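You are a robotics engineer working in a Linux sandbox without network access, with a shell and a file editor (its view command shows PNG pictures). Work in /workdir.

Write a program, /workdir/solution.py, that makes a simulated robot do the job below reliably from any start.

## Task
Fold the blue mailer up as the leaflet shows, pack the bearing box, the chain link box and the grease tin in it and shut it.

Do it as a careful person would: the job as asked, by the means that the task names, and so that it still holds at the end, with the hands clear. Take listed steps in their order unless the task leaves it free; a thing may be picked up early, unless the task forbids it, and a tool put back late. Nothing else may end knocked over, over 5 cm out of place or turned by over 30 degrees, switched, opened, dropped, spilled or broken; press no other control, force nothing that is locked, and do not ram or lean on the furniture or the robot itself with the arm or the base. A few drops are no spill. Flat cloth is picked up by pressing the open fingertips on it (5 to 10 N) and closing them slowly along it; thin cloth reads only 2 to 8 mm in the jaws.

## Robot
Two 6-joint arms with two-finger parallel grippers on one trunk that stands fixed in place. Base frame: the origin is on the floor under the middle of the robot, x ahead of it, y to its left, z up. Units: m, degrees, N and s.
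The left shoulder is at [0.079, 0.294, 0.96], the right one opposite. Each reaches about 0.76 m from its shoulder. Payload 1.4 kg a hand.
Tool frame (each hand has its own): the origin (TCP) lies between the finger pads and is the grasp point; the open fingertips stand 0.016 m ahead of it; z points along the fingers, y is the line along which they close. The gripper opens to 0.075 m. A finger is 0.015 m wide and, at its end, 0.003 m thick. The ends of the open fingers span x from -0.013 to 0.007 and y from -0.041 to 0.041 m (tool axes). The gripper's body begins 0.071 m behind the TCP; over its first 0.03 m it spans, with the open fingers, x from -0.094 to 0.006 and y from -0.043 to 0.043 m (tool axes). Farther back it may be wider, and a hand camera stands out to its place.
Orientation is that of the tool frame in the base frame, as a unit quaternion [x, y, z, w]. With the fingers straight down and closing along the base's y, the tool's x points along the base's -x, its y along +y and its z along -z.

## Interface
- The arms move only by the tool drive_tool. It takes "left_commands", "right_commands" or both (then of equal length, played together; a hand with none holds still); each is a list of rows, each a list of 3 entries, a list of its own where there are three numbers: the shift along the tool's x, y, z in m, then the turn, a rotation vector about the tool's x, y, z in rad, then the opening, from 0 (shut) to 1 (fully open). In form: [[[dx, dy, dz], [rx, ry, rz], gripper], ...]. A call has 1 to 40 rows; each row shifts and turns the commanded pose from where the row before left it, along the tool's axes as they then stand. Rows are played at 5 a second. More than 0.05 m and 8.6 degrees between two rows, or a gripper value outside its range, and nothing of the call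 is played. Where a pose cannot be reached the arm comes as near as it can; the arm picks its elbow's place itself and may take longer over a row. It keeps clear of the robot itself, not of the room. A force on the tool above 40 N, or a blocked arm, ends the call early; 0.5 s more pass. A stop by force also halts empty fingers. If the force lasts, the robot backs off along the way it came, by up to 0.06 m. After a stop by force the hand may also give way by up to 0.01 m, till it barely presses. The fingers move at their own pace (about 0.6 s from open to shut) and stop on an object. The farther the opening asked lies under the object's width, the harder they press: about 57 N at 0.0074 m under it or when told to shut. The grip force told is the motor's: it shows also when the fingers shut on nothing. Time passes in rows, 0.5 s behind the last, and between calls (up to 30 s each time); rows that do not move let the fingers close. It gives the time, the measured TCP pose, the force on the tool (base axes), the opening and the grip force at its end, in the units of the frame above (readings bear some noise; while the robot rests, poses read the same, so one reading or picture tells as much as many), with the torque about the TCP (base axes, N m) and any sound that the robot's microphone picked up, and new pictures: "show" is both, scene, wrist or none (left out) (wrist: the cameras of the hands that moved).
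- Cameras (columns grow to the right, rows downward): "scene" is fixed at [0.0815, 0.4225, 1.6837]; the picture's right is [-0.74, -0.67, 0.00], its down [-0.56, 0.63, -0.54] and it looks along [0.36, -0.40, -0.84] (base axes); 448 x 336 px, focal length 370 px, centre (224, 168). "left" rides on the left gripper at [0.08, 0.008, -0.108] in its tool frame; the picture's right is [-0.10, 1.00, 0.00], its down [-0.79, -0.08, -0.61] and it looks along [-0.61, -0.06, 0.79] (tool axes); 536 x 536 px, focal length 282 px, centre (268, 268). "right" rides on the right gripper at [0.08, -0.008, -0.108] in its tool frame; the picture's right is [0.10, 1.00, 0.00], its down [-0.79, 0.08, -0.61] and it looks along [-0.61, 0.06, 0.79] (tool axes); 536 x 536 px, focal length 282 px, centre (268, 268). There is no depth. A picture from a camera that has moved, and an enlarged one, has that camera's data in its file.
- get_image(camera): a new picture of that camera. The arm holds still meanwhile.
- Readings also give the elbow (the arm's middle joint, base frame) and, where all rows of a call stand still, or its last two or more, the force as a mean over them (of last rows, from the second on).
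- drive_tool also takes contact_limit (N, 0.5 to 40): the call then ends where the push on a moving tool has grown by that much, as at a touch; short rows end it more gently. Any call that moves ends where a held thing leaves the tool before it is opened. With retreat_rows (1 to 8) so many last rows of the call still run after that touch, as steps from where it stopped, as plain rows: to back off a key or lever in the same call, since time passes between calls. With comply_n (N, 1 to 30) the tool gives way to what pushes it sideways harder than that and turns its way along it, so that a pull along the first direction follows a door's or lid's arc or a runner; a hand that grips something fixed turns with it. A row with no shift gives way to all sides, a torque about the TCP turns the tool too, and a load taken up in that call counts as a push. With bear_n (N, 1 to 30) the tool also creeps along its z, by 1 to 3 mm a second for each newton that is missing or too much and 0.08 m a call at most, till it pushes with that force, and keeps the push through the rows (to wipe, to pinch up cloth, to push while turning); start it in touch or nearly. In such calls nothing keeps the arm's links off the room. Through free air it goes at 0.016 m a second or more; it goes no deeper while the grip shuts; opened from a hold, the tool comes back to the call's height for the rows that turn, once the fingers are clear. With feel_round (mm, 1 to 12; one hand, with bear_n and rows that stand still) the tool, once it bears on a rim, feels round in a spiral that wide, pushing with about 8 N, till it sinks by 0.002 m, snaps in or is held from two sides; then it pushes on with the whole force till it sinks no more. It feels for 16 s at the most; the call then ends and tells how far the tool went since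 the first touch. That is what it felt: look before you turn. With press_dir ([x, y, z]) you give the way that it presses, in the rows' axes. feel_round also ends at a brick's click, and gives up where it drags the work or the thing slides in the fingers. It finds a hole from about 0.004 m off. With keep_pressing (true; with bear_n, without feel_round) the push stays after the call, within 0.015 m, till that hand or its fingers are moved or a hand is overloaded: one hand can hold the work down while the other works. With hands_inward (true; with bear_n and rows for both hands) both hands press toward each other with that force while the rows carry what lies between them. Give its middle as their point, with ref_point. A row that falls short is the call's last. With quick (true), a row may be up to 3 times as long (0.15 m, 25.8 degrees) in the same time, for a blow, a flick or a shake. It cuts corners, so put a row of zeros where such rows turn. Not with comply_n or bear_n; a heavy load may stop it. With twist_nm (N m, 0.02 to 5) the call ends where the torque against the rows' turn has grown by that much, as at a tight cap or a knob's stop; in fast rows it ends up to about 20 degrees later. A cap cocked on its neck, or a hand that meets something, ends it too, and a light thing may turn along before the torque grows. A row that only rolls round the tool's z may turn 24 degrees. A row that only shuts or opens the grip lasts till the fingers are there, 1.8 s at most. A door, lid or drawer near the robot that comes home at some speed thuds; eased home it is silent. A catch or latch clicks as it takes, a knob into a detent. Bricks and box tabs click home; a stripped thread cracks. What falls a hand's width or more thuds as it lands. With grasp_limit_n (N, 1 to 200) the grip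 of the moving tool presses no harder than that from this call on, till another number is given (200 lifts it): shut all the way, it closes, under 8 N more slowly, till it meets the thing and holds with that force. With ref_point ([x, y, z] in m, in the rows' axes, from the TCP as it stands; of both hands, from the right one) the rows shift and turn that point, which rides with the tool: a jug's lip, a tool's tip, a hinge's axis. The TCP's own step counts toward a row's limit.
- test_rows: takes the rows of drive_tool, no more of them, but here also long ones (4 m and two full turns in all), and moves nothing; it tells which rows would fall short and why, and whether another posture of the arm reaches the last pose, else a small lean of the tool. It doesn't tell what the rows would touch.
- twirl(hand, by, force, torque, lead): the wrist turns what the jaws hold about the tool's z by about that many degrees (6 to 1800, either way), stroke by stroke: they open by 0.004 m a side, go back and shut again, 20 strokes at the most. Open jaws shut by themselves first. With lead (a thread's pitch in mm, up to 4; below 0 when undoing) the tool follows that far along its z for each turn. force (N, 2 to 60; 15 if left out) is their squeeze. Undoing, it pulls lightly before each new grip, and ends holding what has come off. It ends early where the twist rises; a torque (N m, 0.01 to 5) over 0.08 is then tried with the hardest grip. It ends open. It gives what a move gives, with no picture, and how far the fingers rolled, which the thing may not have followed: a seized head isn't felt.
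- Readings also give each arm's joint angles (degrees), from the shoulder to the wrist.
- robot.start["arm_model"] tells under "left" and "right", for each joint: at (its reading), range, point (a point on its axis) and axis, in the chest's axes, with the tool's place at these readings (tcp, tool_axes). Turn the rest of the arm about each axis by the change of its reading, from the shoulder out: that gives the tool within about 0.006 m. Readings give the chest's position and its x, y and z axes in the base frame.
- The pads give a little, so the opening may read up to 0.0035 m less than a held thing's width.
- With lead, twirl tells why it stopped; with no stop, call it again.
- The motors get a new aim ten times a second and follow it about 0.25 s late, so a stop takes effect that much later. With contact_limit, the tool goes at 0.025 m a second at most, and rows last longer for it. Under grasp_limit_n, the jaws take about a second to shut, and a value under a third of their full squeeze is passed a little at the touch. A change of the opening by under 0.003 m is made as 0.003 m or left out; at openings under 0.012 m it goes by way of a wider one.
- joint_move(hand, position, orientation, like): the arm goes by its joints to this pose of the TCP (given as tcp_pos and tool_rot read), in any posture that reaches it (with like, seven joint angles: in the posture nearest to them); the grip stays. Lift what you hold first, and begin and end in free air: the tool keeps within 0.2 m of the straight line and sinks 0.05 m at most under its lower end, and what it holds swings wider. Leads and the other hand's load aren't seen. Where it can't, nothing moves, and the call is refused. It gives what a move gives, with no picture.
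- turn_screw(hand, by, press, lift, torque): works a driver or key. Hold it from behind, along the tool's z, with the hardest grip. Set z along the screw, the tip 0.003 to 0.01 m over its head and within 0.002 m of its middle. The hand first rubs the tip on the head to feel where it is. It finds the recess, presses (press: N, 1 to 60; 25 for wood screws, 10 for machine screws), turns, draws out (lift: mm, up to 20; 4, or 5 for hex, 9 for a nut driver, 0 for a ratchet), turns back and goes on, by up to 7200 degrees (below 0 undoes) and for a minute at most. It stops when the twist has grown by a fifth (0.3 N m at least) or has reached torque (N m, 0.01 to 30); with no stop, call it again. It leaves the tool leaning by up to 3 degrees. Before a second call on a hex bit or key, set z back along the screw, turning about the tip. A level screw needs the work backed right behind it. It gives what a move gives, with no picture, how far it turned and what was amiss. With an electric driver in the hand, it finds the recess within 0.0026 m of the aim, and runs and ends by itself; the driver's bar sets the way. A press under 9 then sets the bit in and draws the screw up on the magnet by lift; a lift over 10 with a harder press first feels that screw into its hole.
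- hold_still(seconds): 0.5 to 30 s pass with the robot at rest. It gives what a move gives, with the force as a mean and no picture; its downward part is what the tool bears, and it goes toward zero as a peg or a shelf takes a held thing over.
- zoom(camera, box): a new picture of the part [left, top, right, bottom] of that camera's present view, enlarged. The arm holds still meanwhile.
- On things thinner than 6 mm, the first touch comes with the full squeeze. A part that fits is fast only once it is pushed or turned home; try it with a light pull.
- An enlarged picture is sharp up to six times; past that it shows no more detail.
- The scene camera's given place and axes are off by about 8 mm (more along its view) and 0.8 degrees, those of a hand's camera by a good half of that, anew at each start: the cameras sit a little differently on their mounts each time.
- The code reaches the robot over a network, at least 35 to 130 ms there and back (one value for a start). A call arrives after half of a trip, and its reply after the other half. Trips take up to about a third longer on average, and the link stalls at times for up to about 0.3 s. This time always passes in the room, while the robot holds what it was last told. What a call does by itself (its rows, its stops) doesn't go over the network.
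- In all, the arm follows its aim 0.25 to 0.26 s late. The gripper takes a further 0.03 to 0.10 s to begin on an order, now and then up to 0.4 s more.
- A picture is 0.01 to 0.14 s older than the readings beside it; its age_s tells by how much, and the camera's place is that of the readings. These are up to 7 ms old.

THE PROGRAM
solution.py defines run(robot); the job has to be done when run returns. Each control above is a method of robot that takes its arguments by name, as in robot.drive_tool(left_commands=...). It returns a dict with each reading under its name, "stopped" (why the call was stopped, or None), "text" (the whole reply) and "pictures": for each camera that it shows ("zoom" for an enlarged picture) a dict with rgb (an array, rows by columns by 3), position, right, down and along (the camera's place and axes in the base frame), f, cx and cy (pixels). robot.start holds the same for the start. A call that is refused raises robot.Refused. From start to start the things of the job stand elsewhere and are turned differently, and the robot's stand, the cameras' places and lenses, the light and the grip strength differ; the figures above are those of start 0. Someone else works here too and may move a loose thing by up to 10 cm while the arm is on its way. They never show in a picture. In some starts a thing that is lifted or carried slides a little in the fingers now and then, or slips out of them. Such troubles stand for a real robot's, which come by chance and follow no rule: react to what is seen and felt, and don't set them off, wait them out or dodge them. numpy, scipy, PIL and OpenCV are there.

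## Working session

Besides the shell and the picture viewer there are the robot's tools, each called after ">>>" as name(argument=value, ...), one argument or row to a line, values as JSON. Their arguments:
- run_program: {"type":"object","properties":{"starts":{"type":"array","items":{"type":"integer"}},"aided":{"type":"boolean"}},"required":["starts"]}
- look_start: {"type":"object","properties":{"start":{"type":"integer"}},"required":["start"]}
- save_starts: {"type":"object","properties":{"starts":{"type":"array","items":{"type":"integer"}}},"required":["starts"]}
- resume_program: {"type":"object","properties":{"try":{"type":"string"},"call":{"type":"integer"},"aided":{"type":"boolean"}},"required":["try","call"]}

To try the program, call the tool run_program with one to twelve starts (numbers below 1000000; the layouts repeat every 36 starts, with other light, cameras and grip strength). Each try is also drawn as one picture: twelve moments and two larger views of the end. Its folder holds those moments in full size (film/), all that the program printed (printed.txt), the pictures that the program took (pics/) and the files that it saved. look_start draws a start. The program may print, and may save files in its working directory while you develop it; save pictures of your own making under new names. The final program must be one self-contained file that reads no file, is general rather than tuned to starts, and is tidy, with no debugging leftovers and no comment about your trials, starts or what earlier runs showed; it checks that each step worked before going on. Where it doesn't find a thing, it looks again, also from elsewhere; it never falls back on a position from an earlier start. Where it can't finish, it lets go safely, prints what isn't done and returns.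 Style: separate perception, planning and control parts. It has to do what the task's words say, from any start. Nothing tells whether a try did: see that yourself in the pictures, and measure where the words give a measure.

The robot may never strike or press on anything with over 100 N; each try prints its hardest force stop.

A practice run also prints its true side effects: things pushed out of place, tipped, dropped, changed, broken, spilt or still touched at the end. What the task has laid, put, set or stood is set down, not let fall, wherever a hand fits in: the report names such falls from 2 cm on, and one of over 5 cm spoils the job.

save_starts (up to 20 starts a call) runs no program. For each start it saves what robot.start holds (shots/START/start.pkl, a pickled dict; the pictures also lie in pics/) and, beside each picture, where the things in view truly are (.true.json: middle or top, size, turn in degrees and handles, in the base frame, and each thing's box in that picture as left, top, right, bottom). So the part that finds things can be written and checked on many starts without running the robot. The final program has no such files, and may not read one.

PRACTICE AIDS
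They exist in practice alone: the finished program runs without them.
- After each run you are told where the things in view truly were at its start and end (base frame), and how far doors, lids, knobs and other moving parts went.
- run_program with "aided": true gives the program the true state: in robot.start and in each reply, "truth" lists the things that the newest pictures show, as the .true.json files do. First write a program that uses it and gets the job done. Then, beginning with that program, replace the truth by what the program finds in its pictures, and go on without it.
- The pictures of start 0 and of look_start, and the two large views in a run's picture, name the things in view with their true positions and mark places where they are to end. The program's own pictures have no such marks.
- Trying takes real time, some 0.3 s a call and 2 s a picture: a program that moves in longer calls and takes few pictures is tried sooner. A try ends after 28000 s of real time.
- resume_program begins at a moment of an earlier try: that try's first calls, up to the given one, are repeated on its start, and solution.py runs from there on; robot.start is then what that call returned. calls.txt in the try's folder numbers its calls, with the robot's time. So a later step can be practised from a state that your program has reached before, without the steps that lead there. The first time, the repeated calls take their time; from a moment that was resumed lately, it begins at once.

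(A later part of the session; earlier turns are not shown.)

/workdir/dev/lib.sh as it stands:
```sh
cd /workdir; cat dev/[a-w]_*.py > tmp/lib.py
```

```bash
cd /workdir; ls dev tmp; wc -l dev/*.py; cat dev/e18.py; cat tmp/d.sh dev/mk.sh dev/show.sh
```

```text
dev:
a_base.py
b_model.py
c_arm.py
d_see.py
e1.py
e10.py
e11.py
e12.py
e13.py
e14.py
e15.py
e16.py
e17.py
e18.py
e2.py
e3.py
e4.py
e5.py
e6.py
e7.py
e8.py
e9.py
e_plan.py
e_strokes.py
f_ctl.py
fit0.py
g_job.py
kin.py
lib.sh
lib0.py
lib1.py
mk.sh
model.py
mont.py
show.sh
x_dev.py
y_cal.py
y_prim.py

tmp:
a.png
cal.py
cal2.py
carry.py
d.sh
dry.py
ext.py
fing.py
geo.py
h.py
kp.py
lib.py
m.png
reach.py
rect.png
rect.py
sc0.png
sc1.png
scan.py
see.py
t.py
t2.py
tab.py
tips.py
top.png
top.py
   110 dev/a_base.py
   169 dev/b_model.py
   141 dev/c_arm.py
   380 dev/d_see.py
    20 dev/e1.py
     8 dev/e10.py
    25 dev/e11.py
     8 dev/e12.py
    20 dev/e13.py
    21 dev/e14.py
    25 dev/e15.py
     6 dev/e16.py
     7 dev/e17.py
     7 dev/e18.py
    16 dev/e2.py
    21 dev/e3.py
    14 dev/e4.py
     8 dev/e5.py
    43 dev/e6.py
    22 dev/e7.py
    15 dev/e8.py
    12 dev/e9.py
   208 dev/e_plan.py
   366 dev/e_strokes.py
   173 dev/f_ctl.py
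    46 dev/fit0.py
   226 dev/g_job.py
    27 dev/kin.py
    37 dev/lib0.py
    77 dev/lib1.py
    21 dev/model.py
    11 dev/mont.py
    59 dev/x_dev.py
    53 dev/y_cal.py
    31 dev/y_prim.py
  2433 total
@guarded
def run(robot):
    job=load('033_start0/c4',robot)
    for side in (1,-1):
        for wall in ('back','front'): job.fold_ear(wall,side)
        save('c5%d'%side,job)
    job.fold_side(-1)
# dry-run then build
cd /workdir; sh dev/lib.sh; cat > tmp/t2.py <<EOF
from dry import *
use('$1'); lib.load=lambda p,r:dry(getjob(p)); lib.run(None)
EOF
cd tmp; python3 t2.py 2>&1 | tail -${2:-6} | cut -c1-220; cd ..; sh dev/mk.sh dev/$1
cd /workdir; cat dev/[a-w]_*.py dev/x_dev.py "$@" > solution.py; python3 -m py_compile solution.py
cd /workdir; n=$(ls runs | tail -1 | cut -c1-3); for d in runs/${n}_*; do echo "== $d"; cut -c1-${1:-260} $d/log.txt | grep -v "${2:-^@@@}"; grep -v '^$' $d/printed.txt | tail -3; done
```

```bash
cd /workdir; cat dev/a_base.py dev/b_model.py dev/c_arm.py
```

```text
"""Fold the blue roll-end mailer, pack the three spares into it and shut it."""
from copy import copy
from functools import partial
from itertools import product

import cv2
import numpy as np
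from scipy.ndimage import map_coordinates
from scipy.spatial import ConvexHull, cKDTree
from scipy.spatial.transform import Rotation

HANDS = ("left", "right")
MM = 1e-3
EX, EY, EZ = np.eye(3)
FULL_GAP = 0.075
BENCH = 0.74


def other(hand):
    return HANDS[1 - HANDS.index(hand)]


class JobFailed(Exception):
    """A step could not be done."""


# =============================================================================
# Geometry
# =============================================================================

def unit(v):
    v = np.asarray(v, float)
    return v / np.linalg.norm(v)


def skew(v):
    return np.array([[0, -v[2], v[1]], [v[2], 0, -v[0]], [-v[1], v[0], 0.0]])


def exp_rot(v):
    angle = np.linalg.norm(v)
    if angle < 1e-12:
        return np.eye(3)
    k = skew(np.asarray(v) / angle)
    return np.eye(3) + np.sin(angle) * k + (1 - np.cos(angle)) * k @ k


def log_rot(m):
    v = np.array([m[2, 1] - m[1, 2], m[0, 2] - m[2, 0], m[1, 0] - m[0, 1]]) / 2
    sine, cosine = np.linalg.norm(v), (np.trace(m) - 1) / 2
    if cosine < -0.9:
        return Rotation.from_matrix(m).as_rotvec()
    return v if sine < 1e-12 else v * np.arctan2(sine, cosine) / sine


def turn(axis, degrees):
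    return exp_rot(unit(axis) * np.radians(degrees))


def tool_axes(z, x):
    """Tool orientation with the fingers along z and the camera side toward x."""
    z = unit(z)
    x = unit(np.asarray(x, float) - z * np.dot(x, z))
    return np.column_stack([x, np.cross(z, x), z])


def wrap(degrees, period=360.0):
    return (degrees + period / 2) % period - period / 2


def heading(v):
    return np.degrees(np.arctan2(v[1], v[0]))


class Pose:
    """A rigid transform: position p and orientation R."""

    def __init__(self, p=(0, 0, 0), R=None):
        self.p = np.array(p, float)
        self.R = np.eye(3) if R is None else np.array(R, float)

    def __matmul__(self, other):
        if isinstance(other, Pose):
            return Pose(self.p + self.R @ other.p, self.R @ other.R)
        return np.asarray(other, float) @ self.R.T + self.p

    def inverse(self):
        return Pose(-self.R.T @ self.p, self.R.T)

    def shifted(self, d):
        return Pose(self.p + d, self.R)

    def toward(self, other, share):
        return Pose(self.p + share * (other.p - self.p),
                    self.R @ exp_rot(share * log_rot(self.R.T @ other.R)))

    def gap(self, other):
        """Distance in m and angle in degrees to another pose."""
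        return (np.linalg.norm(other.p - self.p),
                np.degrees(np.linalg.norm(log_rot(self.R.T @ other.R))))


def about(point, axis, degrees):
    R = turn(axis, degrees)
    return Pose(point - R @ np.asarray(point, float), R)


DOWN = tool_axes(-EZ, -EX)


# =============================================================================
# The mailer: its own frame has the origin on the middle of the floor's upper
# face, x toward the lid, y to the left and z up.
# =============================================================================

CARD = 0.003
HALF_DEPTH, HALF_WIDTH, WALL = 0.0564, 0.0933, 0.0628


def in_outline(outline, point):
    return cv2.pointPolygonTest((outline[:, :2] / MM).astype("f4"),
                                (float(point[0] / MM), float(point[1] / MM)), False) >= 0


def outline_samples(outline, spacing):
    """Points along an outline and the outward normals there."""
    for a, b in zip(outline, np.roll(outline, -1, 0)):
        length = np.linalg.norm(b - a)
        if length < 0.006:
            continue
        along = (b - a) / length
        normal = np.cross(along, EZ)
        if in_outline(outline, (a + b) / 2 + normal * 0.5 * MM):
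            normal = -normal
        for s in np.linspace(0.002, length - 0.002, max(2, int(length / spacing))):
            yield a + along * s, normal


class Panel:
    """A flat piece of the blank, hinged to its parent; a positive angle folds it up."""

    def __init__(self, parent, hinge, axis, outline):
        self.parent = parent
        self.hinge = np.r_[np.array(hinge) * MM, -CARD / 2]
        self.axis = np.r_[axis, 0.0]
        self.outline = np.c_[np.array(outline, float) * MM, np.zeros(len(outline))]
        hull = ConvexHull(self.outline[:, :2]).equations
        self.normals = np.vstack([EZ, -EZ, np.c_[hull[:, :2], np.zeros(len(hull))]])
        self.offsets = np.r_[0, CARD, -hull[:, 2]]
        low, high = self.outline.min(0), self.outline.max(0)
        grid = np.mgrid[low[0]:high[0]:0.006, low[1]:high[1]:0.006].reshape(2, -1).T
        self.cloud = np.array([np.r_[p, 0] for p in grid if self.covers(p)]
                              + [p for p, _ in outline_samples(self.outline, 0.005)]) - EZ * CARD / 2

    def covers(self, point):
        return in_outline(self.outline, point)


def _mirrored(points):
    return [(x, -y) for x, y in points]


def _both_sides(half):
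    return half + _mirrored(half)[::-1]


def _blank():
    panels = {
        "floor": Panel(None, (0, 0), (1, 0), _both_sides([(-56.4, 93.3), (56.4, 93.3)])),
        "front": Panel("floor", (-56.4, 0), (0, 1), _both_sides(
            [(-108.6, 3), (-111, 8.5), (-119, 11.4), (-119, 90), (-56.4, 90)])),
        "back": Panel("floor", (56.4, 0), (0, -1), _both_sides([(56.4, 90), (119.3, 90)])),
        "lid": Panel("back", (119.3, 0), (0, -1), _both_sides([(119.3, 82.3), (228.6, 82.3)])),
        "tuck": Panel("lid", (228.6, 0), (0, -1), _both_sides(
            [(228.6, 77.3), (265, 77.3), (273, 75.6), (280, 71), (284.4, 64), (286, 56)])),
    }
    ear = [(59.5, 89.9), (59.5, 138.3), (64, 142.4), (101, 142.4), (115.2, 117), (117, 89.9)]
    sides = [
        ("ear_back", "back", (88, 89.9), ear),
        ("ear_front", "front", (-88, 89.9), [(-x, y) for x, y in ear]),
        ("outer", "floor", (0, 93.3), [(-56.4, 93.3), (-57.8, 98), (-57.8, 156.3),
                                       (57.8, 156.3), (57.8, 98), (56.4, 93.3)]),
        ("top", "outer", (0, 156.3), [(-53.7, 156.3), (-53.7, 163), (53.7, 163), (53.7, 156.3)]),
        ("inner", "top", (0, 163), [(-53.7, 163), (-50.5, 223.8), (50.5, 223.8), (53.7, 163)]),
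        ("wing", "lid", (174, 81.6), [(122, 81.6), (123, 89), (127, 99.3), (136, 112.7),
                                      (149.7, 124.5), (168.5, 135.9), (203.4, 135.9), (222, 81.6)]),
    ]
    for side in (1, -1):
        for name, parent, (x, y), outline in sides:
            panels[sided(name, side)] = Panel(
                parent if parent in panels else sided(parent, side), (x, side * y), (side, 0),
                outline if side > 0 else _mirrored(outline))
    return panels


def sided(name, side):
    return name + ("_left" if side > 0 else "_right")


PANELS = _blank()
SLOTS = [np.array([(sx * x, sy * y, 0) for x, y in ((18, 84.6), (41.6, 84.6), (41.6, 89), (18, 89))]) * MM
         for sx in (1, -1) for sy in (1, -1)]


def lineage(name):
    """The panel and those between it and the floor."""
    return [] if name == "floor" else [name] + lineage(PANELS[name].parent)


def carried_by(name):
    """The panels that move when this crease bends."""
    return [panel for panel in PANELS if name in lineage(panel)]


def _cut_edges(name):
    """Points on the panel's cut edges, on both its faces, and the edges' directions there."""
    joined = [q for other, q in PANELS.items() if q.parent == name or other == PANELS[name].parent]
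    samples = [(p, n) for p, n in outline_samples(PANELS[name].outline, 0.005)
               if not any(q.covers(p + n * 0.0015) for q in joined)
               and not (abs(p[1]) > 0.22 and 0.016 < abs(p[0]) < 0.044)
               and not (name == "front" and abs(p[1]) < 0.013)]
    points = np.reshape([p for p, _ in samples], (-1, 3))
    along = np.cross(np.reshape([n for _, n in samples], (-1, 3)), EZ)
    return np.vstack([points, points - EZ * CARD]), np.vstack([along, along])


CUT_EDGES = {name: _cut_edges(name) for name in PANELS}


class Mailer:
    """Where the mailer stands, and how far each crease is bent, in degrees."""

    def __init__(self, pose, angles=None):
        self.pose, self.angles = pose, {name: 0.0 for name in PANELS if name != "floor"} | (angles or {})
        self.panels = {"floor": pose}
        for name, angle in self.angles.items():
            panel = PANELS[name]
            self.panels[name] = self.panels[panel.parent] @ about(panel.hinge, panel.axis, angle)

    def bent(self, angles):
        return Mailer(self.pose, self.angles | angles)

    def placed(self, pose):
        return Mailer(pose, self.angles)

    def crease(self, name):
        """A point on the panel's hinge and the hinge's axis, in the base frame."""
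        return self.panels[name] @ PANELS[name].hinge, self.panels[name].R @ PANELS[name].axis

    def cloud(self, without=()):
        return np.vstack([self.panels[name] @ panel.cloud for name, panel in PANELS.items() if name not in without])

    def cast(self, origin, rays):
        """How far along each ray the card lies, and whether it shows a blue face there."""
        depth, blue = np.full(len(rays), np.inf), np.zeros(len(rays), bool)
        for name, panel in PANELS.items():
            pose = self.panels[name]
            closing = rays @ pose.R @ panel.normals.T + 1e-12
            crossing = (panel.offsets - panel.normals @ (pose.inverse() @ origin)) / closing
            entry = np.where(closing < 0, crossing, -np.inf)
            near = entry.max(1)
            hit = (near > 0) & (near < np.minimum(depth, np.where(closing > 0, crossing, np.inf).min(1)))
            depth[hit], blue[hit] = near[hit], entry[hit].argmax(1) < 2
        return depth, blue


def _flat_rim():
    rim = [(p, -n) for slot in SLOTS for p, n in outline_samples(slot, 0.005)]
    for panel in PANELS.values():
        for p, n in outline_samples(panel.outline, 0.005):
            at_tab = abs(p[1]) > 0.22 and 0.016 < abs(p[0]) < 0.044
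            if not at_tab and not any(q.covers(p + n * 0.004) for q in PANELS.values()):
                rim.append((p, n))
    return np.array([p for p, _ in rim]), np.array([n for _, n in rim])


FLAT_RIM = _flat_rim()


# =============================================================================
# Arm model: nominal kinematics, and the errors that are measured anew each time
# =============================================================================

MOVING_JOINTS = [0, 1, 3, 4, 5, 6]


def joint_reading(reply, hand):
    return np.radians(np.array(reply[hand + "_joint angles"])[MOVING_JOINTS])


def pose_reading(reply, hand):
    return Pose(reply[hand + "_tcp_pos"], Rotation.from_quat(reply[hand + "_tool_rot"]).as_matrix())


def picture_pose(picture):
    axes = np.column_stack([picture["right"], picture["down"], picture["along"]])
    return Pose(picture["position"], Rotation.from_matrix(axes).as_matrix())


class Chain:
    """The arm as its motors see it."""

    LINK_MASS = np.array([1.2, 1.0, 0.45, 0.4, 0.6])
    STIFFNESS = np.array([80.0, 80.0, 80.0, 10.0, 10.0, 10.0])

    def __init__(self, start, hand):
        model, chest = start["arm_model"][hand], np.array(start["chest position"])
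        self.home = np.radians(np.array(model["at"])[MOVING_JOINTS])
        self.limits = np.radians(np.array(model["range"])[MOVING_JOINTS])
        self.limits[2, 0] = np.radians(20)
        self.points = np.array(model["point"])[MOVING_JOINTS] + chest
        self.axes = np.array([unit(a) for a in np.array(model["axis"])[MOVING_JOINTS]])
        self.tool = Pose(np.array(model["tcp"]) + chest,
                         Rotation.from_matrix(np.array(model["tool_axes"]).T).as_matrix())
        self._k = np.array([skew(a) for a in self.axes])
        self._kk = self._k @ self._k

    def forward(self, q):
        """The tool's pose, and each joint's point and axis."""
        d = (q - self.home)[:, None, None]
        turns = np.eye(3) + np.sin(d) * self._k + (1 - np.cos(d)) * self._kk
        R, t = np.eye(3), np.zeros(3)
        points, axes = np.empty((6, 3)), np.empty((6, 3))
        for i in range(6):
            points[i], axes[i] = R @ self.points[i] + t, R @ self.axes[i]
            R = R @ turns[i]
            t = points[i] - R @ self.points[i]
        return Pose(R @ self.tool.p + t, R @ self.tool.R), points, axes

    def jacobian(self, q, at=None):
        pose, points, axes = self.forward(q)
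        return pose, np.vstack([np.cross(axes, (pose.p if at is None else at) - points).T, axes.T])

    def weight_torque(self, q):
        """Roughly what the arm's own weight puts on each joint, in N m."""
        pose, points, axes = self.forward(q)
        centres = np.vstack([(points[1:4] + points[2:5]) / 2, points[5], pose @ [-0.04, 0, -0.1]])
        mass = np.cumsum(self.LINK_MASS[::-1])[::-1]
        moment = np.cumsum((centres * self.LINK_MASS[:, None])[::-1], 0)[::-1]
        arm = moment - mass[:, None] * points[1:]
        return np.r_[0, 9.81 * (arm[:, 0] * axes[1:, 1] - arm[:, 1] * axes[1:, 0])]

    def lead(self, q, force):
        """How far the command must lie beyond q for the tool to exert this force, as far as is safe."""
        if not force.any():
            return np.zeros(6)
        lead = self.jacobian(q)[1][:3].T @ force / self.STIFFNESS
        return lead / max(1.0, np.abs(lead).max() / np.radians(9))

    def inverse(self, goal, seed, margin=0.0, steps=40):
        """Joint angles for a pose, and what is left of the error in m."""
        low, high = self.limits[:, 0] + margin, self.limits[:, 1] - margin
        q = np.clip(seed, low, high)
        for _ in range(steps):
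            pose, jac = self.jacobian(q)
            error = np.r_[goal.p - pose.p, 0.2 * log_rot(goal.R @ pose.R.T)]
            if error @ error < 1e-10:
                break
            jac[3:] *= 0.2
            step = jac.T @ np.linalg.solve(jac @ jac.T + 5e-5 * np.eye(6), error)
            before, q = q, np.clip(q + step * min(1.0, 0.5 / np.abs(step).max()), low, high)
            if np.abs(q - before).max() < 2e-5:
                break
        return q, np.linalg.norm(error)


class ArmModel:
    """Where the tool and its camera truly are, given the motors' readings.

    The errors are, six numbers each: joint offsets, the arm's footing, the camera's
    mount, the joints' sag under weight, and their play."""

    PRIOR = np.r_[np.zeros(18), np.radians([0, 0.04, 0.1, 1.0, 1.5, 1.3]),
                  np.radians([0.17, 0.1, 0.07, 0.13, 0.17, 0.3])]
    SPREAD = np.r_[np.radians([0.5, 0.6, 0.7, 2.5, 2.0, 1.5]),
                   np.radians([0.4, 0.8, 0.4]), [0.012, 0.012, 0.008],
                   np.radians([0.45, 0.45, 0.45]), [0.005, 0.005, 0.005],
                   np.radians([1e-3, 0.04, 0.08, 0.3, 0.5, 0.6]),
                   np.radians([0.04, 0.04, 0.04, 0.05, 0.06, 0.08])]

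    def __init__(self, start, hand):
        self.chain = Chain(start, hand)
        self.mount = pose_reading(start, hand).inverse() @ picture_pose(start["pictures"][hand])
        self.errors = self.PRIOR.copy()

    def _footing(self):
        R, base = exp_rot(self.errors[6:9]), self.chain.points[0]
        return Pose(base - R @ base + self.errors[9:12], R)

    def _bend(self, q, way):
        return self.errors[:6] + self.errors[18:24] * self.chain.weight_torque(q) - self.errors[24:] * way

    def true_mount(self):
        return Pose(self.mount.p + self.errors[15:18], exp_rot(self.errors[12:15]) @ self.mount.R)

    def tool(self, q, way=0.0):
        """way: for each joint, the sign of its last motion."""
        return self._footing() @ self.chain.forward(q + self._bend(q, way))[0]

    def camera(self, q, way=0.0):
        return self.tool(q, way) @ self.true_mount()

    def camera_jacobian(self, q, way):
        """The camera's shift and turn in the base frame for a change of each error."""
        tool, camera = self.tool(q, way), self.camera(q, way)
        joints = self.chain.jacobian(q + self._bend(q, way), at=self._footing().inverse() @ camera.p)[1]
        zero, eye = np.zeros((3, 3)), np.eye(3)
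        footing = np.block([[-skew(camera.p - self.chain.points[0]), eye], [eye, zero]])
        mount = np.block([[zero, tool.R], [tool.R, zero]])
        return np.hstack([joints, footing, mount, joints * self.chain.weight_torque(q), -joints * way])

    def solve(self, goal, seed, way=0.0, margin=np.radians(3)):
        """The readings at which the tool truly has this pose, and the miss in m."""
        goal = self._footing().inverse() @ goal
        bent, miss = self.chain.inverse(goal, seed + self._bend(seed, way), steps=30, margin=-0.1)
        q = bent - self._bend(bent - self.errors[:6], way)
        over = np.maximum(self.chain.limits[:, 0] + margin - q, q - self.chain.limits[:, 1] + margin)
        return q, miss + 0.2 * max(0.0, over.max())
```

```bash
cd /workdir; cat dev/e_plan.py; cat dev/e_strokes.py
```

```text
# =============================================================================
# Planning: free space
# =============================================================================

class Step:
    """A true tool pose to pass, with the gap of the fingers (m), the force to exert (N)
    and the bends that the mailer should then have."""

    def __init__(self, pose, gap=None, force=(0, 0, 0), speed=None, bends=None):
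        self.pose, self.gap, self.force = pose, gap, np.array(force, float)
        self.speed, self.bends, self.fits = speed, bends, True

    def moved(self, motion):
        return Step(motion @ self.pose, self.gap, motion.R @ self.force, self.speed, self.bends)


def _hand_spheres():
    """Spheres that fill the shut hand (x, y, z, radius), and how each moves with the gap."""
    spheres = []
    for height, thick, width in ((2, 3, 12), (8, 4, 18), (15, 5, 24), (24, 6.5, 32),
                                 (35, 10, 42), (49, 14, 56), (66, 21, 84)):
        for x in np.linspace(6 - thick / 2, 6 - width + thick / 2, int(np.ceil(width / max(thick, 7)))):
            spheres += [(x, side * thick / 2, 16 - height, thick / 2, side / 2) for side in (1, -1)]
    spheres += [(x, y, -88, 19, 0) for x in (-77, -44, -11) for y in (-28, 0, 28)]
    spheres += [(-44, 0, -122, 34, 0), (-44, 0, -160, 34, 0),
                (88, 0, -116, 20, 0), (55, 0, -128, 10, 0), (20, 0, -138, 12, 0)]
    spheres = np.array(spheres, float)
    return spheres[:, :4] * MM, spheres[:, 4]


HAND_SPHERES, HAND_SLIDE = _hand_spheres()
FINGER_END = np.count_nonzero(HAND_SPHERES[:, 2] > -0.012)


def arm_spheres(model, q, gap):
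    """Spheres round the hand and the arm, from the fingertips to the elbow."""
    hand = model.tool(q) @ (HAND_SPHERES[:, :3] + np.outer(HAND_SLIDE * gap, EY))
    _, shoulder, elbow, wrist, knuckle, _ = model.chain.forward(q)[1]
    links = [np.r_[knuckle, 0.052], np.r_[(knuckle + wrist) / 2, 0.05], np.r_[(shoulder + elbow) / 2, 0.045]]
    links += [np.r_[wrist + (elbow - wrist) * k, 0.054] for k in (0, 0.25, 0.5, 0.75, 1)]
    return np.vstack([np.c_[hand, HAND_SPHERES[:, 3]], links])


def room_clearance(spheres):
    """Each sphere's distance from the bench, the walls, the robot's own shelf, and the
    part of the bench on the right that is left to the tray and the leaflet."""
    x, y, z, radius = spheres.T

    def outside(*excess):
        return np.linalg.norm(np.maximum(excess, 0), axis=0)

    shelf = outside(x - 0.16, z - 0.92)
    shelf[-6] = np.inf
    tray = outside(y, z - BENCH - 0.025)
    leaflet = outside(y - 0.07, 0.85 * (0.49 - x) + 0.52 * (z - BENCH), z - 1.02)
    return np.min([z - BENCH, 0.72 - x, 0.64 - y, y + 0.58, shelf, tray, leaflet], 0) - radius


def sphere_distances(ours, theirs):
    if len(theirs) == 0:
        return np.full(len(ours), np.inf)
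    between = np.linalg.norm(ours[:, None, :3] - theirs[:, :3], axis=2)
    return (between - theirs[:, 3]).min(1) - ours[:, 3]


class Space:
    """What an arm has to keep clear of: the room, card, and the other arm's spheres."""

    ARM_MARGIN = 0.018

    def __init__(self, cloud, other=np.zeros((0, 4))):
        self.tree, self.other = cKDTree(cloud), other

    def clearance(self, spheres, touching=False):
        """The least distance to anything; when touching, the fingers' ends may meet card and bench."""
        card = self.tree.query(spheres[:, :3], distance_upper_bound=0.1)[0] - CARD / 2 - spheres[:, 3]
        room = room_clearance(spheres)
        if touching:
            card[:FINGER_END] = np.inf
            room[:FINGER_END] = 3 * room[:FINGER_END] + 0.012
        return min(card.min(), room.min(), self.arm_clearance(spheres))

    def arm_clearance(self, spheres):
        return sphere_distances(spheres, self.other).min() - self.ARM_MARGIN


def find_posture(model, pose, near=None):
    """Joint angles for a true tool pose, or None."""
    bearing = np.radians(heading(pose.p - model.chain.points[0])) * np.sign(model.chain.axes[0, 2])
    seeds = [np.r_[bearing, np.radians([35, 90, 55, 90, roll])] for roll in (-60, 60)]
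    for seed in seeds if near is None else [near]:
        q, miss = model.solve(pose, seed)
        if miss < 5e-4:
            return q
    return None


def joint_margin(model, q):
    """Degrees to the nearest joint limit."""
    return np.degrees(min((q - model.chain.limits[:, 0]).min(), (model.chain.limits[:, 1] - q).min()))


def find_route(model, start, goal, gap, space, margin=0.015):
    """Postures that lead from start to goal through free space."""
    def room_at(q):
        return space.clearance(arm_spheres(model, q, gap))

    leeway = [(q, min(margin, room_at(q) - 0.002)) for q in (start, goal)]

    def free(a, b):
        for k in np.linspace(0, 1, int(np.degrees(np.abs(b - a).max()) / 2) + 2)[1:]:
            q = a + (b - a) * k
            needed = min(least + 0.02 * np.abs(q - end).max() for end, least in leeway)
            if room_at(q) < min(margin, needed):
                return False
        return True

    def ways_out(q):
        pose, out = model.tool(q), [q]
        for shift in (-0.05 * pose.R[:, 2], 0.06 * EZ, -0.1 * pose.R[:, 2], 0.12 * EZ):
            backed = find_posture(model, pose.shifted(shift), q)
            if backed is not None and free(q, backed):
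                out.append(backed)
        return out

    if free(start, goal):
        return [goal]
    exits, entries = ways_out(start), ways_out(goal)
    pairs = [(a, b) for a in exits for b in entries]
    for a, b in sorted(pairs, key=lambda ab: np.abs(ab[0] - start).sum() + np.abs(ab[1] - goal).sum()):
        if free(a, b):
            return [a, b, goal]
    chance = np.random.default_rng(0)
    low, high = model.chain.limits.T
    for attempt in range(300):
        a, b = pairs[chance.integers(len(pairs))]
        via = a + (b - a) * chance.uniform(0, 1, 6) + chance.normal(0, 0.1 + attempt / 500, 6)
        via = np.clip(via - [0, chance.uniform(0, 0.6), 0, 0, 0, 0], low + 0.1, high - 0.1)
        if room_at(via) > margin and free(a, via) and free(via, b):
            return [a, via, b, goal]
    raise JobFailed("there is no free way for the arm")


class Stroke:
    """Steps for one hand, in named parts, checked for reach and room; it may touch the handled panels."""

    def __init__(self, handled=(), **parts):
        self.handled, self.parts = handled, parts
        self.postures, self.spheres, self.merit = [], [], -np.inf

    def steps(self):
        return [step for part in self.parts.values() for step in part]

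    def rate(self, model, space_at, to_beat=-np.inf):
        """The merit is the least of all margins, in mm of room or degrees of joint range."""
        q, gap, bends, merit = None, 0.0, {}, np.inf
        for step in self.steps():
            q = find_posture(model, step.pose, q) if step.fits else None
            if q is None:
                return
            gap, bends = gap if step.gap is None else step.gap, step.bends or bends
            spheres = arm_spheres(model, q, gap)
            space = space_at(bends, self.handled)
            room = space.clearance(spheres, touching=True)
            self.postures.append(q)
            self.spheres.append(spheres)
            if step.force.any():
                self.spheres.append(arm_spheres(model, q + model.chain.lead(q, step.force), gap))
                room = min(room, space.arm_clearance(self.spheres[-1]))
            merit = min(merit, room / MM + 6, joint_margin(model, q), (np.degrees(q[2]) - 22) / 1.5)
            if merit <= to_beat:
                return
        self.merit = merit

    def swept(self):
        """Spheres round all the room that the arm takes on its way."""
        spheres = np.vstack(self.spheres)
        return spheres[np.unique(np.round(spheres / 0.004), axis=0, return_index=True)[1]]


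def spaces(mailer, others=np.zeros((0, 4))):
    """Gives the Space for any bends of this mailer."""
    known = {}

    def space_at(bends, handled):
        key = tuple(bends.items()), handled
        if key not in known:
            known[key] = Space(mailer.bent(bends).cloud(handled), others)
        return known[key]
    return space_at


def choose_stroke(model, mailer, designs, space_at, enough=12.0):
    """Of these ways to do a thing, the first with enough margin, or else the one with the most.

    A design makes a stroke for a mailer; the stroke returned keeps its design. None if none works."""
    best = None
    for design in designs:
        stroke = design(mailer)
        stroke.design = design
        stroke.rate(model, space_at, best.merit if best else 0.0)
        if stroke.merit > (best.merit if best else 0.0):
            best = stroke
            if best.merit >= enough:
                break
    return best


# =============================================================================
# Planning: what the hands do
# =============================================================================

TIP = np.array([0, 0, 0.016])
SHOULDERS = {"left": np.array([0.06, 0.3, 0.96]), "right": np.array([0.06, -0.3, 0.96])}
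PARKED = np.radians([-35, 0, 95, 80, 90, 0])
BENCH_FRONT = 0.34


def bench_place(x, y, yaw):
    return Pose([x, y, BENCH + CARD], turn(EZ, yaw))


# Where the mailer has to stand for the arms to reach each of its parts.
WALL_PLACES = {"back": bench_place(0.375, 0.23, 14), "front": bench_place(0.42, 0.232, -5)}
EAR_PLACES = {1: bench_place(0.365, 0.235, 4), -1: bench_place(0.372, 0.228, -15)}


def at(R, point, tool_point=TIP):
    """The tool pose that has this point of the tool at that place."""
    return Pose(np.asarray(point) - R @ tool_point, R)


def leaning(hand, point, lean, swing=0.0, roll=0.0):
    """Fingers down, rolled, then leant away from the shoulder or, by swing, to a side of that."""
    return turn(EZ, heading(point - SHOULDERS[hand]) + swing) @ turn(EY, -lean) @ turn(EZ, roll) @ DOWN


def any_attitude(hand, point, chance):
    ahead, aside, roll = chance.uniform([-15, -35, -100], [55, 35, 100])
    swing = heading([ahead, aside])
    return leaning(hand, point, np.hypot(ahead, aside), swing, roll - swing)


def leading_corner(R, way=-EZ):
    """The point of the shut fingertips that, going this way, meets a face first."""
    return TIP + np.clip(8 * way @ R, -1, 1) * [0.0055, 0.0028, 0]


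def survey_postures(model, hand, blank, count, chance):
    """Postures that look at the flat blank and together tell most about the arm's errors."""
    postures = []
    for _ in range(3000):
        point = blank.p + chance.uniform([-0.15, -0.2, 0.07], [0.12, 0.15, 0.18])
        R = any_attitude(hand, point, chance)
        camera, sight = Pose(point, R) @ model.mount.p, R @ unit([-0.33, 0, 0.9])
        if sight[2] > -0.65 or camera[2] < 0.86 or camera[0] < 0.24 or point[0] < 0.28 or point[1] < -0.03:
            continue
        if np.linalg.norm(camera + sight * (blank.p[2] - camera[2]) / sight[2] - blank @ [0.03, 0, 0]) > 0.11:
            continue
        q, miss = model.solve(Pose(point, R), model.chain.home, margin=np.radians(8))
        if miss < 1e-4 and room_clearance(arm_spheres(model, q, FULL_GAP)).min() > 0.025:
            postures.append(q)
            if len(postures) == 50:
                break
    weights = np.diag([2000] * 3 + [300] * 3)
    lessons = [weights @ model.camera_jacobian(q, np.zeros(6)) * ArmModel.SPREAD for q in postures]
    known, chosen = np.eye(30), []
    for _ in range(min(count, len(postures))):
        k = int(np.argmax([np.linalg.slogdet(known + lesson.T @ lesson)[1] for lesson in lessons]))
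        known += lessons[k].T @ lessons[k]
        lessons.pop(k)
        chosen.append(postures.pop(k))
    return sorted(chosen, key=lambda q: q[5])


def viewing_posture(model, hand, view, mailer, names, space, chance):
    """A posture from which this hand's camera tells most about the mailer's place and these creases."""
    target = np.mean([mailer.panels[name] @ PANELS[name].outline.mean(0) for name in [*names, "floor"]], 0)
    options = []
    for _ in range(300):
        R = any_attitude(hand, target, chance)
        camera = target - R @ unit([-0.6, 0, 0.8]) * chance.uniform(0.2, 0.33)
        q = find_posture(model, at(R, camera, model.mount.p))
        if q is None or joint_margin(model, q) < 5:
            continue
        spheres = arm_spheres(model, q, 0.0)
        if space.clearance(spheres) < 0.02:
            continue
        there = view.taken_from(model.camera(q), np.vstack([spheres, space.other]))
        edges = EdgeSet(there, there.pose, mailer)
        rates = pixel_rates(mailer, names, edges.owners, edges.points, edges.slope) * np.r_[0.1, 0.1, [1] * (len(names) + 1)]
        options.append((np.trace(np.linalg.inv(rates.T @ rates + 10 * np.eye(len(names) + 3))), len(options), q))
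        if len(options) == 14:
            break
    return min(options)[2] if options else None


def bracing(push, lift):
    return np.r_[-0.8 * push[:2], lift]


def drag_steps(pose, spot, force, start, goal):
    path = np.array([start.toward(goal, k) @ spot for k in np.linspace(0, 1, 7)])
    return [Step(pose.shifted(b - path[0]), force=force * (0.6 * (b - a) / (np.linalg.norm(b - a) + 2e-4) - EZ))
            for a, b in zip(path, path[1:])]


def drag_spots(hand, mailer):
    """Flat parts of the mailer, in mm, on which this hand may press to slide it."""
    side = 1 if hand == "left" else -1
    spots = [(20, 125), (0, 125), (40, 125), (0, 70)] if mailer.angles["back"] < 20 else [(0, 185), (20, 185), (38, 185)]
    return [(x, side * y) for x, y in spots]


def press_stroke(hand, spot, attitude, force, mailer, gap=0.0, push=None, goal=None):
    """The fingertips press on a flat part of the mailer, to bear a push or to drag it to a goal."""
    point = mailer.pose @ spot
    R = leaning(hand, point, *attitude)
    down = at(R, point, leading_corner(R))
    parts = {"approach": [Step(down.shifted(0.05 * EZ), gap=gap), Step(down.shifted(0.008 * EZ))],
             "press": [Step(down, speed=0.02), Step(down, force=-force / 2 * EZ), Step(down, force=-force * EZ)]}
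    if push is not None:
        parts["brace"] = [Step(down, force=bracing(push, -force))]
    if goal is not None:
        parts["drag"] = drag_steps(down, spot, force, mailer.pose, goal)
    parts["approach"][0].fits = goal is None and point[0] > BENCH_FRONT or goal is not None and (goal @ spot)[0] > BENCH_FRONT
    return Stroke(**parts)


def press_designs(hand, spots, force, gap=0.0, **more):
    """With a gap, both fingertips have to touch, so the hand is not rolled."""
    attitudes = [(lean, swing, 0) for lean in (0, 15, 28, 40, 50) for swing in (0, -25, 25, -50, 50, -80, 80)]
    if not gap:
        attitudes += [(lean, swing, roll) for lean, swing, _ in attitudes if lean for roll in (-45, 45, -90, 90)]
    attitudes.sort(key=lambda a: a[0] + abs(a[1]) / 4 + abs(a[1] + a[2]) / 6)
    return [partial(press_stroke, hand, np.r_[spot, 0] * MM, attitude, force, gap=gap, **more)
            for spot in spots for attitude in attitudes]


class Swing:
    """Polar coordinates about a crease, at some distance along it."""

    def __init__(self, mailer, name, along=0.0):
        hinge, self.axis = mailer.crease(name)
        self.up = mailer.panels[PANELS[name].parent].R[:, 2]
        self.out = np.cross(self.up, self.axis)
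        self.centre = hinge + along * self.axis

    def radial(self, angle):
        return np.cos(np.radians(angle)) * self.out + np.sin(np.radians(angle)) * self.up

    def point(self, angle, radius, ahead=0.0):
        return self.centre + radius * self.radial(angle) + ahead * self.radial(angle + 90)


def pusher(way, lean, tilt, flip):
    """Orientation of shut fingers that push along a level way with their flat side, and
    their foremost corner. They point ahead by tilt, and sideways, off the robot, by lean."""
    side = np.cross(EZ, way)
    side *= np.sign(side @ [1, 0.3, 0])
    z = unit(side * np.sin(np.radians(lean)) - EZ * np.cos(np.radians(lean)) + way * np.tan(np.radians(tilt)))
    x = np.cross(way, z)
    R = tool_axes(z, x * np.sign(x @ side) * flip)
    return R, np.array([leading_corner(R)[0], 0.003 * np.sign(R[:, 1] @ way), TIP[2]])


def rest_angle(overbend):
    return 0.57 * (overbend - 10)


def lift_stroke(name, along, length, path, lean, flip, mailer):
    """Takes a flap up off the bench by friction, the fingers pushing on its edge as they rise,
    and tips it over along a path of bends."""
    R, corner = pusher(-Swing(mailer, name, along).out, lean, -4, flip)

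    def step(bends, beyond, under, force=0.0, down=0.0, **more):
        swing = Swing(mailer.bent(bends), name, along)
        radial = swing.radial(bends[name])
        point = swing.point(bends[name], length + beyond) - under * (radial if radial @ R[:, 1] * corner[1] > 0 else EZ)
        return Step(at(R, point, corner), force=-force * radial - down * EZ, **more)

    def rising(bends):
        angle = sum(bends.values())
        under, force = np.interp(angle, (48, 80), (0.0015, 0.012)), np.interp(angle, (40, 75), (6, 0))
        return step(bends, -0.004, under, force, speed=0.008 + min(angle, 90) / 1800, bends=bends)

    flat, rest = {name: 0}, {crease: rest_angle(top) for crease, top in path[-1].items()}
    back = [{crease: top + k * (rest[crease] - top) for crease, top in path[-1].items()} for k in (0.25, 0.5, 0.75, 1)]
    clear = step(rest | {name: rest[name] - 10}, 0.014, 0, bends=rest)
    return Stroke(
        handled=tuple(path[-1]),
        approach=[step(flat, 0.005, -0.04, gap=0.0), step(flat, 0.005, -0.006)],
        touch=[step(flat, 0.005, 0.002, speed=0.015), step(flat, 0.005, 0.0025, down=3),
               step(flat, -0.004, 0.0025, 7, down=1.2, speed=0.01)],
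        work=[step(flat, -0.004, 0.0015, 7, speed=0.002)] + [rising({name: a}) for a in range(3, 43, 3)]
        + [rising(bends) for bends in path],
        leave=[step(bends, -0.004, 0.008, bends=bends) for bends in back] + [clear, Step(clear.pose.shifted(0.025 * EZ))])


def ear_lifts(wall):
    ear = sided("ear_" + wall, 1)
    return [partial(lift_stroke, ear, -0.005 if wall == "back" else 0.005, 0.0525,
                    [{ear: angle} for angle in range(48, 112, 7)], 0, flip) for flip in (-1, 1)]


def curled(side, outer, roll):
    """The bends of a side wall whose inner half is rolled over by this angle."""
    return {sided("outer", side): outer, sided("top", side): roll / 2, sided("inner", side): roll / 2}


def side_lifts(side):
    totals = np.arange(48, 161, 8)
    outers = np.interp(totals, (40, 80, 125, 160), (0, 20, 45, 58))
    path = [curled(side, outer, total - outer) for total, outer in zip(totals, outers)]
    return [partial(lift_stroke, sided("inner", side), 0.0, 0.0608, path, lean, flip)
            for lean in (0, 10, 18) for flip in (1, -1)]


def roll_stroke(side, along, tilt, lean, flip, mailer):
    """Open fingers straddle the curled side wall; one raises its outer half, the other rolls
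    the inner half over the ears and down, and they pinch its tabs home."""
    outer, inner = sided("outer", side), sided("inner", side)
    swing = Swing(mailer, outer, side * along)

    def straddle(first, second, **more):
        across = unit(second - first)
        z = turn(across, -side * lean) @ np.cross(across, swing.axis)
        R = tool_axes(z, flip * side * swing.axis)
        return Step(at(R, (first + second) / 2, TIP + [0.0055 * np.sign(R[:, 0] @ np.cross(across, swing.axis)), 0, 0]),
                    gap=min(FULL_GAP, np.linalg.norm(second - first)), **more)

    def raising(angle, behind=0.0):
        first = swing.point(angle, 0.05, -CARD / 2 - behind)
        bends = {outer: angle if not behind else now}
        return straddle(first, first + FULL_GAP * swing.radial(180 - tilt), bends=bends,
                        force=(angle - now) / 45 * swing.radial(angle + 90))

    def rolling(roll):
        bends = curled(side, 90, roll)
        radius = np.interp(roll, (90, 180), (0.044, 0.038))
        second = Swing(mailer.bent(bends), inner, side * along).point(roll / 2, radius, -CARD / 2)
        height = min(0.05, (second - swing.centre) @ swing.up - np.interp(roll, (100, 180), (0.01, 0)))
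        return straddle(swing.point(90, height, -CARD / 2), second, bends=bends, force=-1.5 * swing.out, speed=0.025)

    now = mailer.angles[outer]
    start, last = raising(now, 0.005), rolling(180)
    return Stroke(
        handled=(outer, sided("top", side), inner, sided("ear_front", side), sided("ear_back", side)),
        approach=[Step(start.pose @ Pose(-0.075 * EZ), gap=FULL_GAP), Step(start.pose @ Pose(-0.025 * EZ))],
        lift=[start] + [raising(a) for a in np.linspace(now, 90, 8)],
        work=[rolling(roll) for roll in range(50, 181, 10)],
        pinch=[Step(last.pose, gap=0.0)] * 3 + [Step(last.pose, force=-5 * EZ)] * 2 + [Step(last.pose)],
        leave=[Step(last.pose, gap=0.026)] * 3 + [Step(last.pose @ Pose(-0.06 * EZ), bends=last.bends)])


def roll_designs(side):
    return [partial(roll_stroke, side, along, tilt, lean, flip)
            for tilt in (54, 46) for along in (0.0, -0.012) for lean in (15, 25, 35) for flip in (-1, 1)]


def carry_stroke(wall, slant, flip, path, mailer):
    """Pinches the wall's left ear and turns the wall by it, there and back to where it will rest.

    path: the ear's angle for some angles of the wall, from the lowest to the highest."""
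    ear, outward = sided("ear_" + wall, 1), 1 if wall == "back" else -1
    now, ear_now, top = mailer.angles[wall], mailer.angles[ear], path[-1][0]
    spot = np.array([outward * (HALF_DEPTH + 0.034 + slant * 0.00022), 0.128, -CARD / 2])
    grip = Pose(spot, tool_axes(turn(EZ, -outward * slant) @ -EY, flip * outward * EX))

    def held(angle, ear_angle=None, **more):
        bends = {wall: angle, ear: np.interp(angle, *zip(*path)) if ear_angle is None else ear_angle}
        return Step(mailer.bent(bends).panels[ear] @ grip, bends=bends, **more)

    def bearing(angle):
        return held(angle, force=-np.interp(angle, (100, 160), (2, 5)) * EZ)

    def off(step, distance):
        return step.pose.shifted(distance * mailer.bent(step.bends).panels[ear].R[:, 1])

    lowest = np.clip(path[0][0], now, now + 10)
    rest = np.clip(rest_angle(top), lowest, 88)
    first, start, last = held(lowest), held(now, ear_now), held(rest)
    start.pose.R = first.pose.R
    gap = 0.018 + 0.0007 * (abs(first.bends[ear] - ear_now) + lowest - now)
    angles = np.linspace(lowest, top, 2 + int(top - lowest) // 8)[1:]
    ears = [ear for _, ear in path]
    ear_rest = np.clip(max(ear_now, rest_angle(max(ears))), None, min(ears) + 30)
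    return Stroke(
        handled=(ear,),
        approach=[Step(off(start, 0.052), gap=gap), Step(off(start, 0.038))],
        grasp=[Step(start.pose), Step(first.pose, gap=0.006, bends=first.bends), Step(first.pose, gap=0.0)],
        work=[bearing(a) for a in angles],
        back=[bearing(a) for a in angles[-2::-1] if a > rest + 3] + [last],
        release=[Step(last.pose, gap=0.024)] * 3,
        leave=[Step(off(last, 0.015) @ Pose(-0.03 * EZ), bends={wall: rest, ear: ear_rest})])


def carry_plans(wall):
    """Groups of ways to turn a wall by its ear, those that take it farthest first, with how far."""
    def group(slants, flip, paths):
        return paths[0][-1][0], [partial(carry_stroke, wall, slant, flip, path) for path in paths for slant in slants]

    if wall == "front":
        return [group((41, 37, 45), 1, [((0, ear), (60, 28), (85, 0), (105, -18), (120, -25)) for ear in (35, 48)])]
    over = ((75, 25), (90, 8), (110, -12), (130, -25), (165, -33))
    return [group((39, 42, 36, 46), 1, [((low, ear), *over) for low in (46, 52) for ear in (32, 38, 26)]),
            group((36, 32, 28), -1, [((30, ear), (60, 65), (top, 60)) for top in (95, 88) for ear in (60, 70, 80)]),
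            group((0, -5, -10), -1, [((0, ear), (20, 80), (top, 80)) for top in (62, 55) for ear in (50, 60, 70)])]


def tip_over_stroke(name, along, length, top, tilt, flip, mailer):
    """Gets behind the edge of a flap that stands off the bench, and pushes it over."""
    swing, now = Swing(mailer, name, along), mailer.angles[name]
    R, corner = pusher(-swing.out, 0, tilt, flip)
    rest = rest_angle(top)

    def step(angle, beyond=0.0, force=0.0, bend=None):
        under_edge = swing.point(min(angle, 90), length) + beyond * swing.out - 0.013 * EZ
        point = under_edge if angle < 90 else swing.point(angle, length - 0.013, -CARD / 2)
        return Step(at(R, point, corner), force=force * swing.radial(angle + 90), bends={name: bend or angle})

    first, clear = step(now, 0.014), step(min(rest, 90) - 18, 0.006, bend=rest)
    return Stroke(
        approach=[Step(first.pose.shifted(0.04 * EZ), gap=0.0), first],
        work=[step(a, force=a / 60) for a in np.linspace(now, top, 2 + int(top - now) // 9)],
        leave=[step(a, bend=max(a, rest)) for a in np.linspace(top, min(rest, 90) - 10, 8)[1:]]
        + [clear, Step(clear.pose.shifted(0.035 * EZ))])


def push_stroke(name, along, radius, top, ahead, first, last, mailer):
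    """Pushes a flap round with the fingertips, and lets it spring back.

    ahead: the least sine by which the fingers point into the flap at the outset;
    first and last: the tool's orientations at the two ends of the push, in the mailer's frame."""
    swing, now = Swing(mailer, name, along), mailer.angles[name]
    rest = max(now, rest_angle(top))

    def step(angle, behind=0.0, force=0.0):
        R = mailer.pose.R @ Pose(R=first).toward(Pose(R=last), np.clip((angle - now) / (top - now), 0, 1)).R
        way = swing.radial(angle + 90)
        return Step(at(R, swing.point(angle, radius, -CARD / 2 - behind), leading_corner(R, way)),
                    force=force * way, bends={name: angle if force or behind > 0.01 else max(angle, rest)})

    start, clear = step(now, 0.013), step(rest - 5, 0.008)
    work = [step(a, force=0.3 + a / 150) for a in np.linspace(now, top, 2 + int(top - now) // 12)]
    for each, least in zip(work, np.linspace(ahead, 0.2, len(work))):
        each.fits = each.pose.R[:, 2] @ unit(each.force) > least
    return Stroke(
        handled=(name,),
        approach=[Step(start.pose @ Pose(-0.055 * EZ), gap=0.0), start], work=work,
        leave=[step(a) for a in np.linspace(top, rest, 6)[1:]] + [clear, Step(clear.pose @ Pose(-0.06 * EZ))])


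ATTITUDES = [turn(EZ, bearing) @ turn(EY, -lean) @ turn(EZ, roll) @ DOWN
             for lean, bearings in ((0, 1), (15, 6), (30, 12), (42, 16), (54, 18))
             for bearing in np.arange(bearings) * 360 / bearings for roll in range(0, 360, 45)]


def steered_designs(model, mailer, design, space_at):
    """Fills in the two orientations of a design: pairs, near to each other, that suit its two ends."""
    firsts, lasts = [], []
    for R in ATTITUDES:
        stroke = design(R, R, mailer)
        work = stroke.parts["work"]
        for suited, steps in ((firsts, [work[0], *stroke.parts["approach"]]), (lasts, work[-1:])):
            end = Stroke(stroke.handled, end=steps)
            end.rate(model, space_at, 3.0)
            if end.merit > 3.0:
                suited.append((min(end.merit, 16), R, end.postures[0]))
    pairs = sorted(product(firsts, lasts), key=lambda pair: (
        6 * np.abs(pair[0][2] - pair[1][2]).sum() - min(pair[0][0], pair[1][0])))
    return [partial(design, first[1], last[1]) for first, last in pairs[:80]]
```

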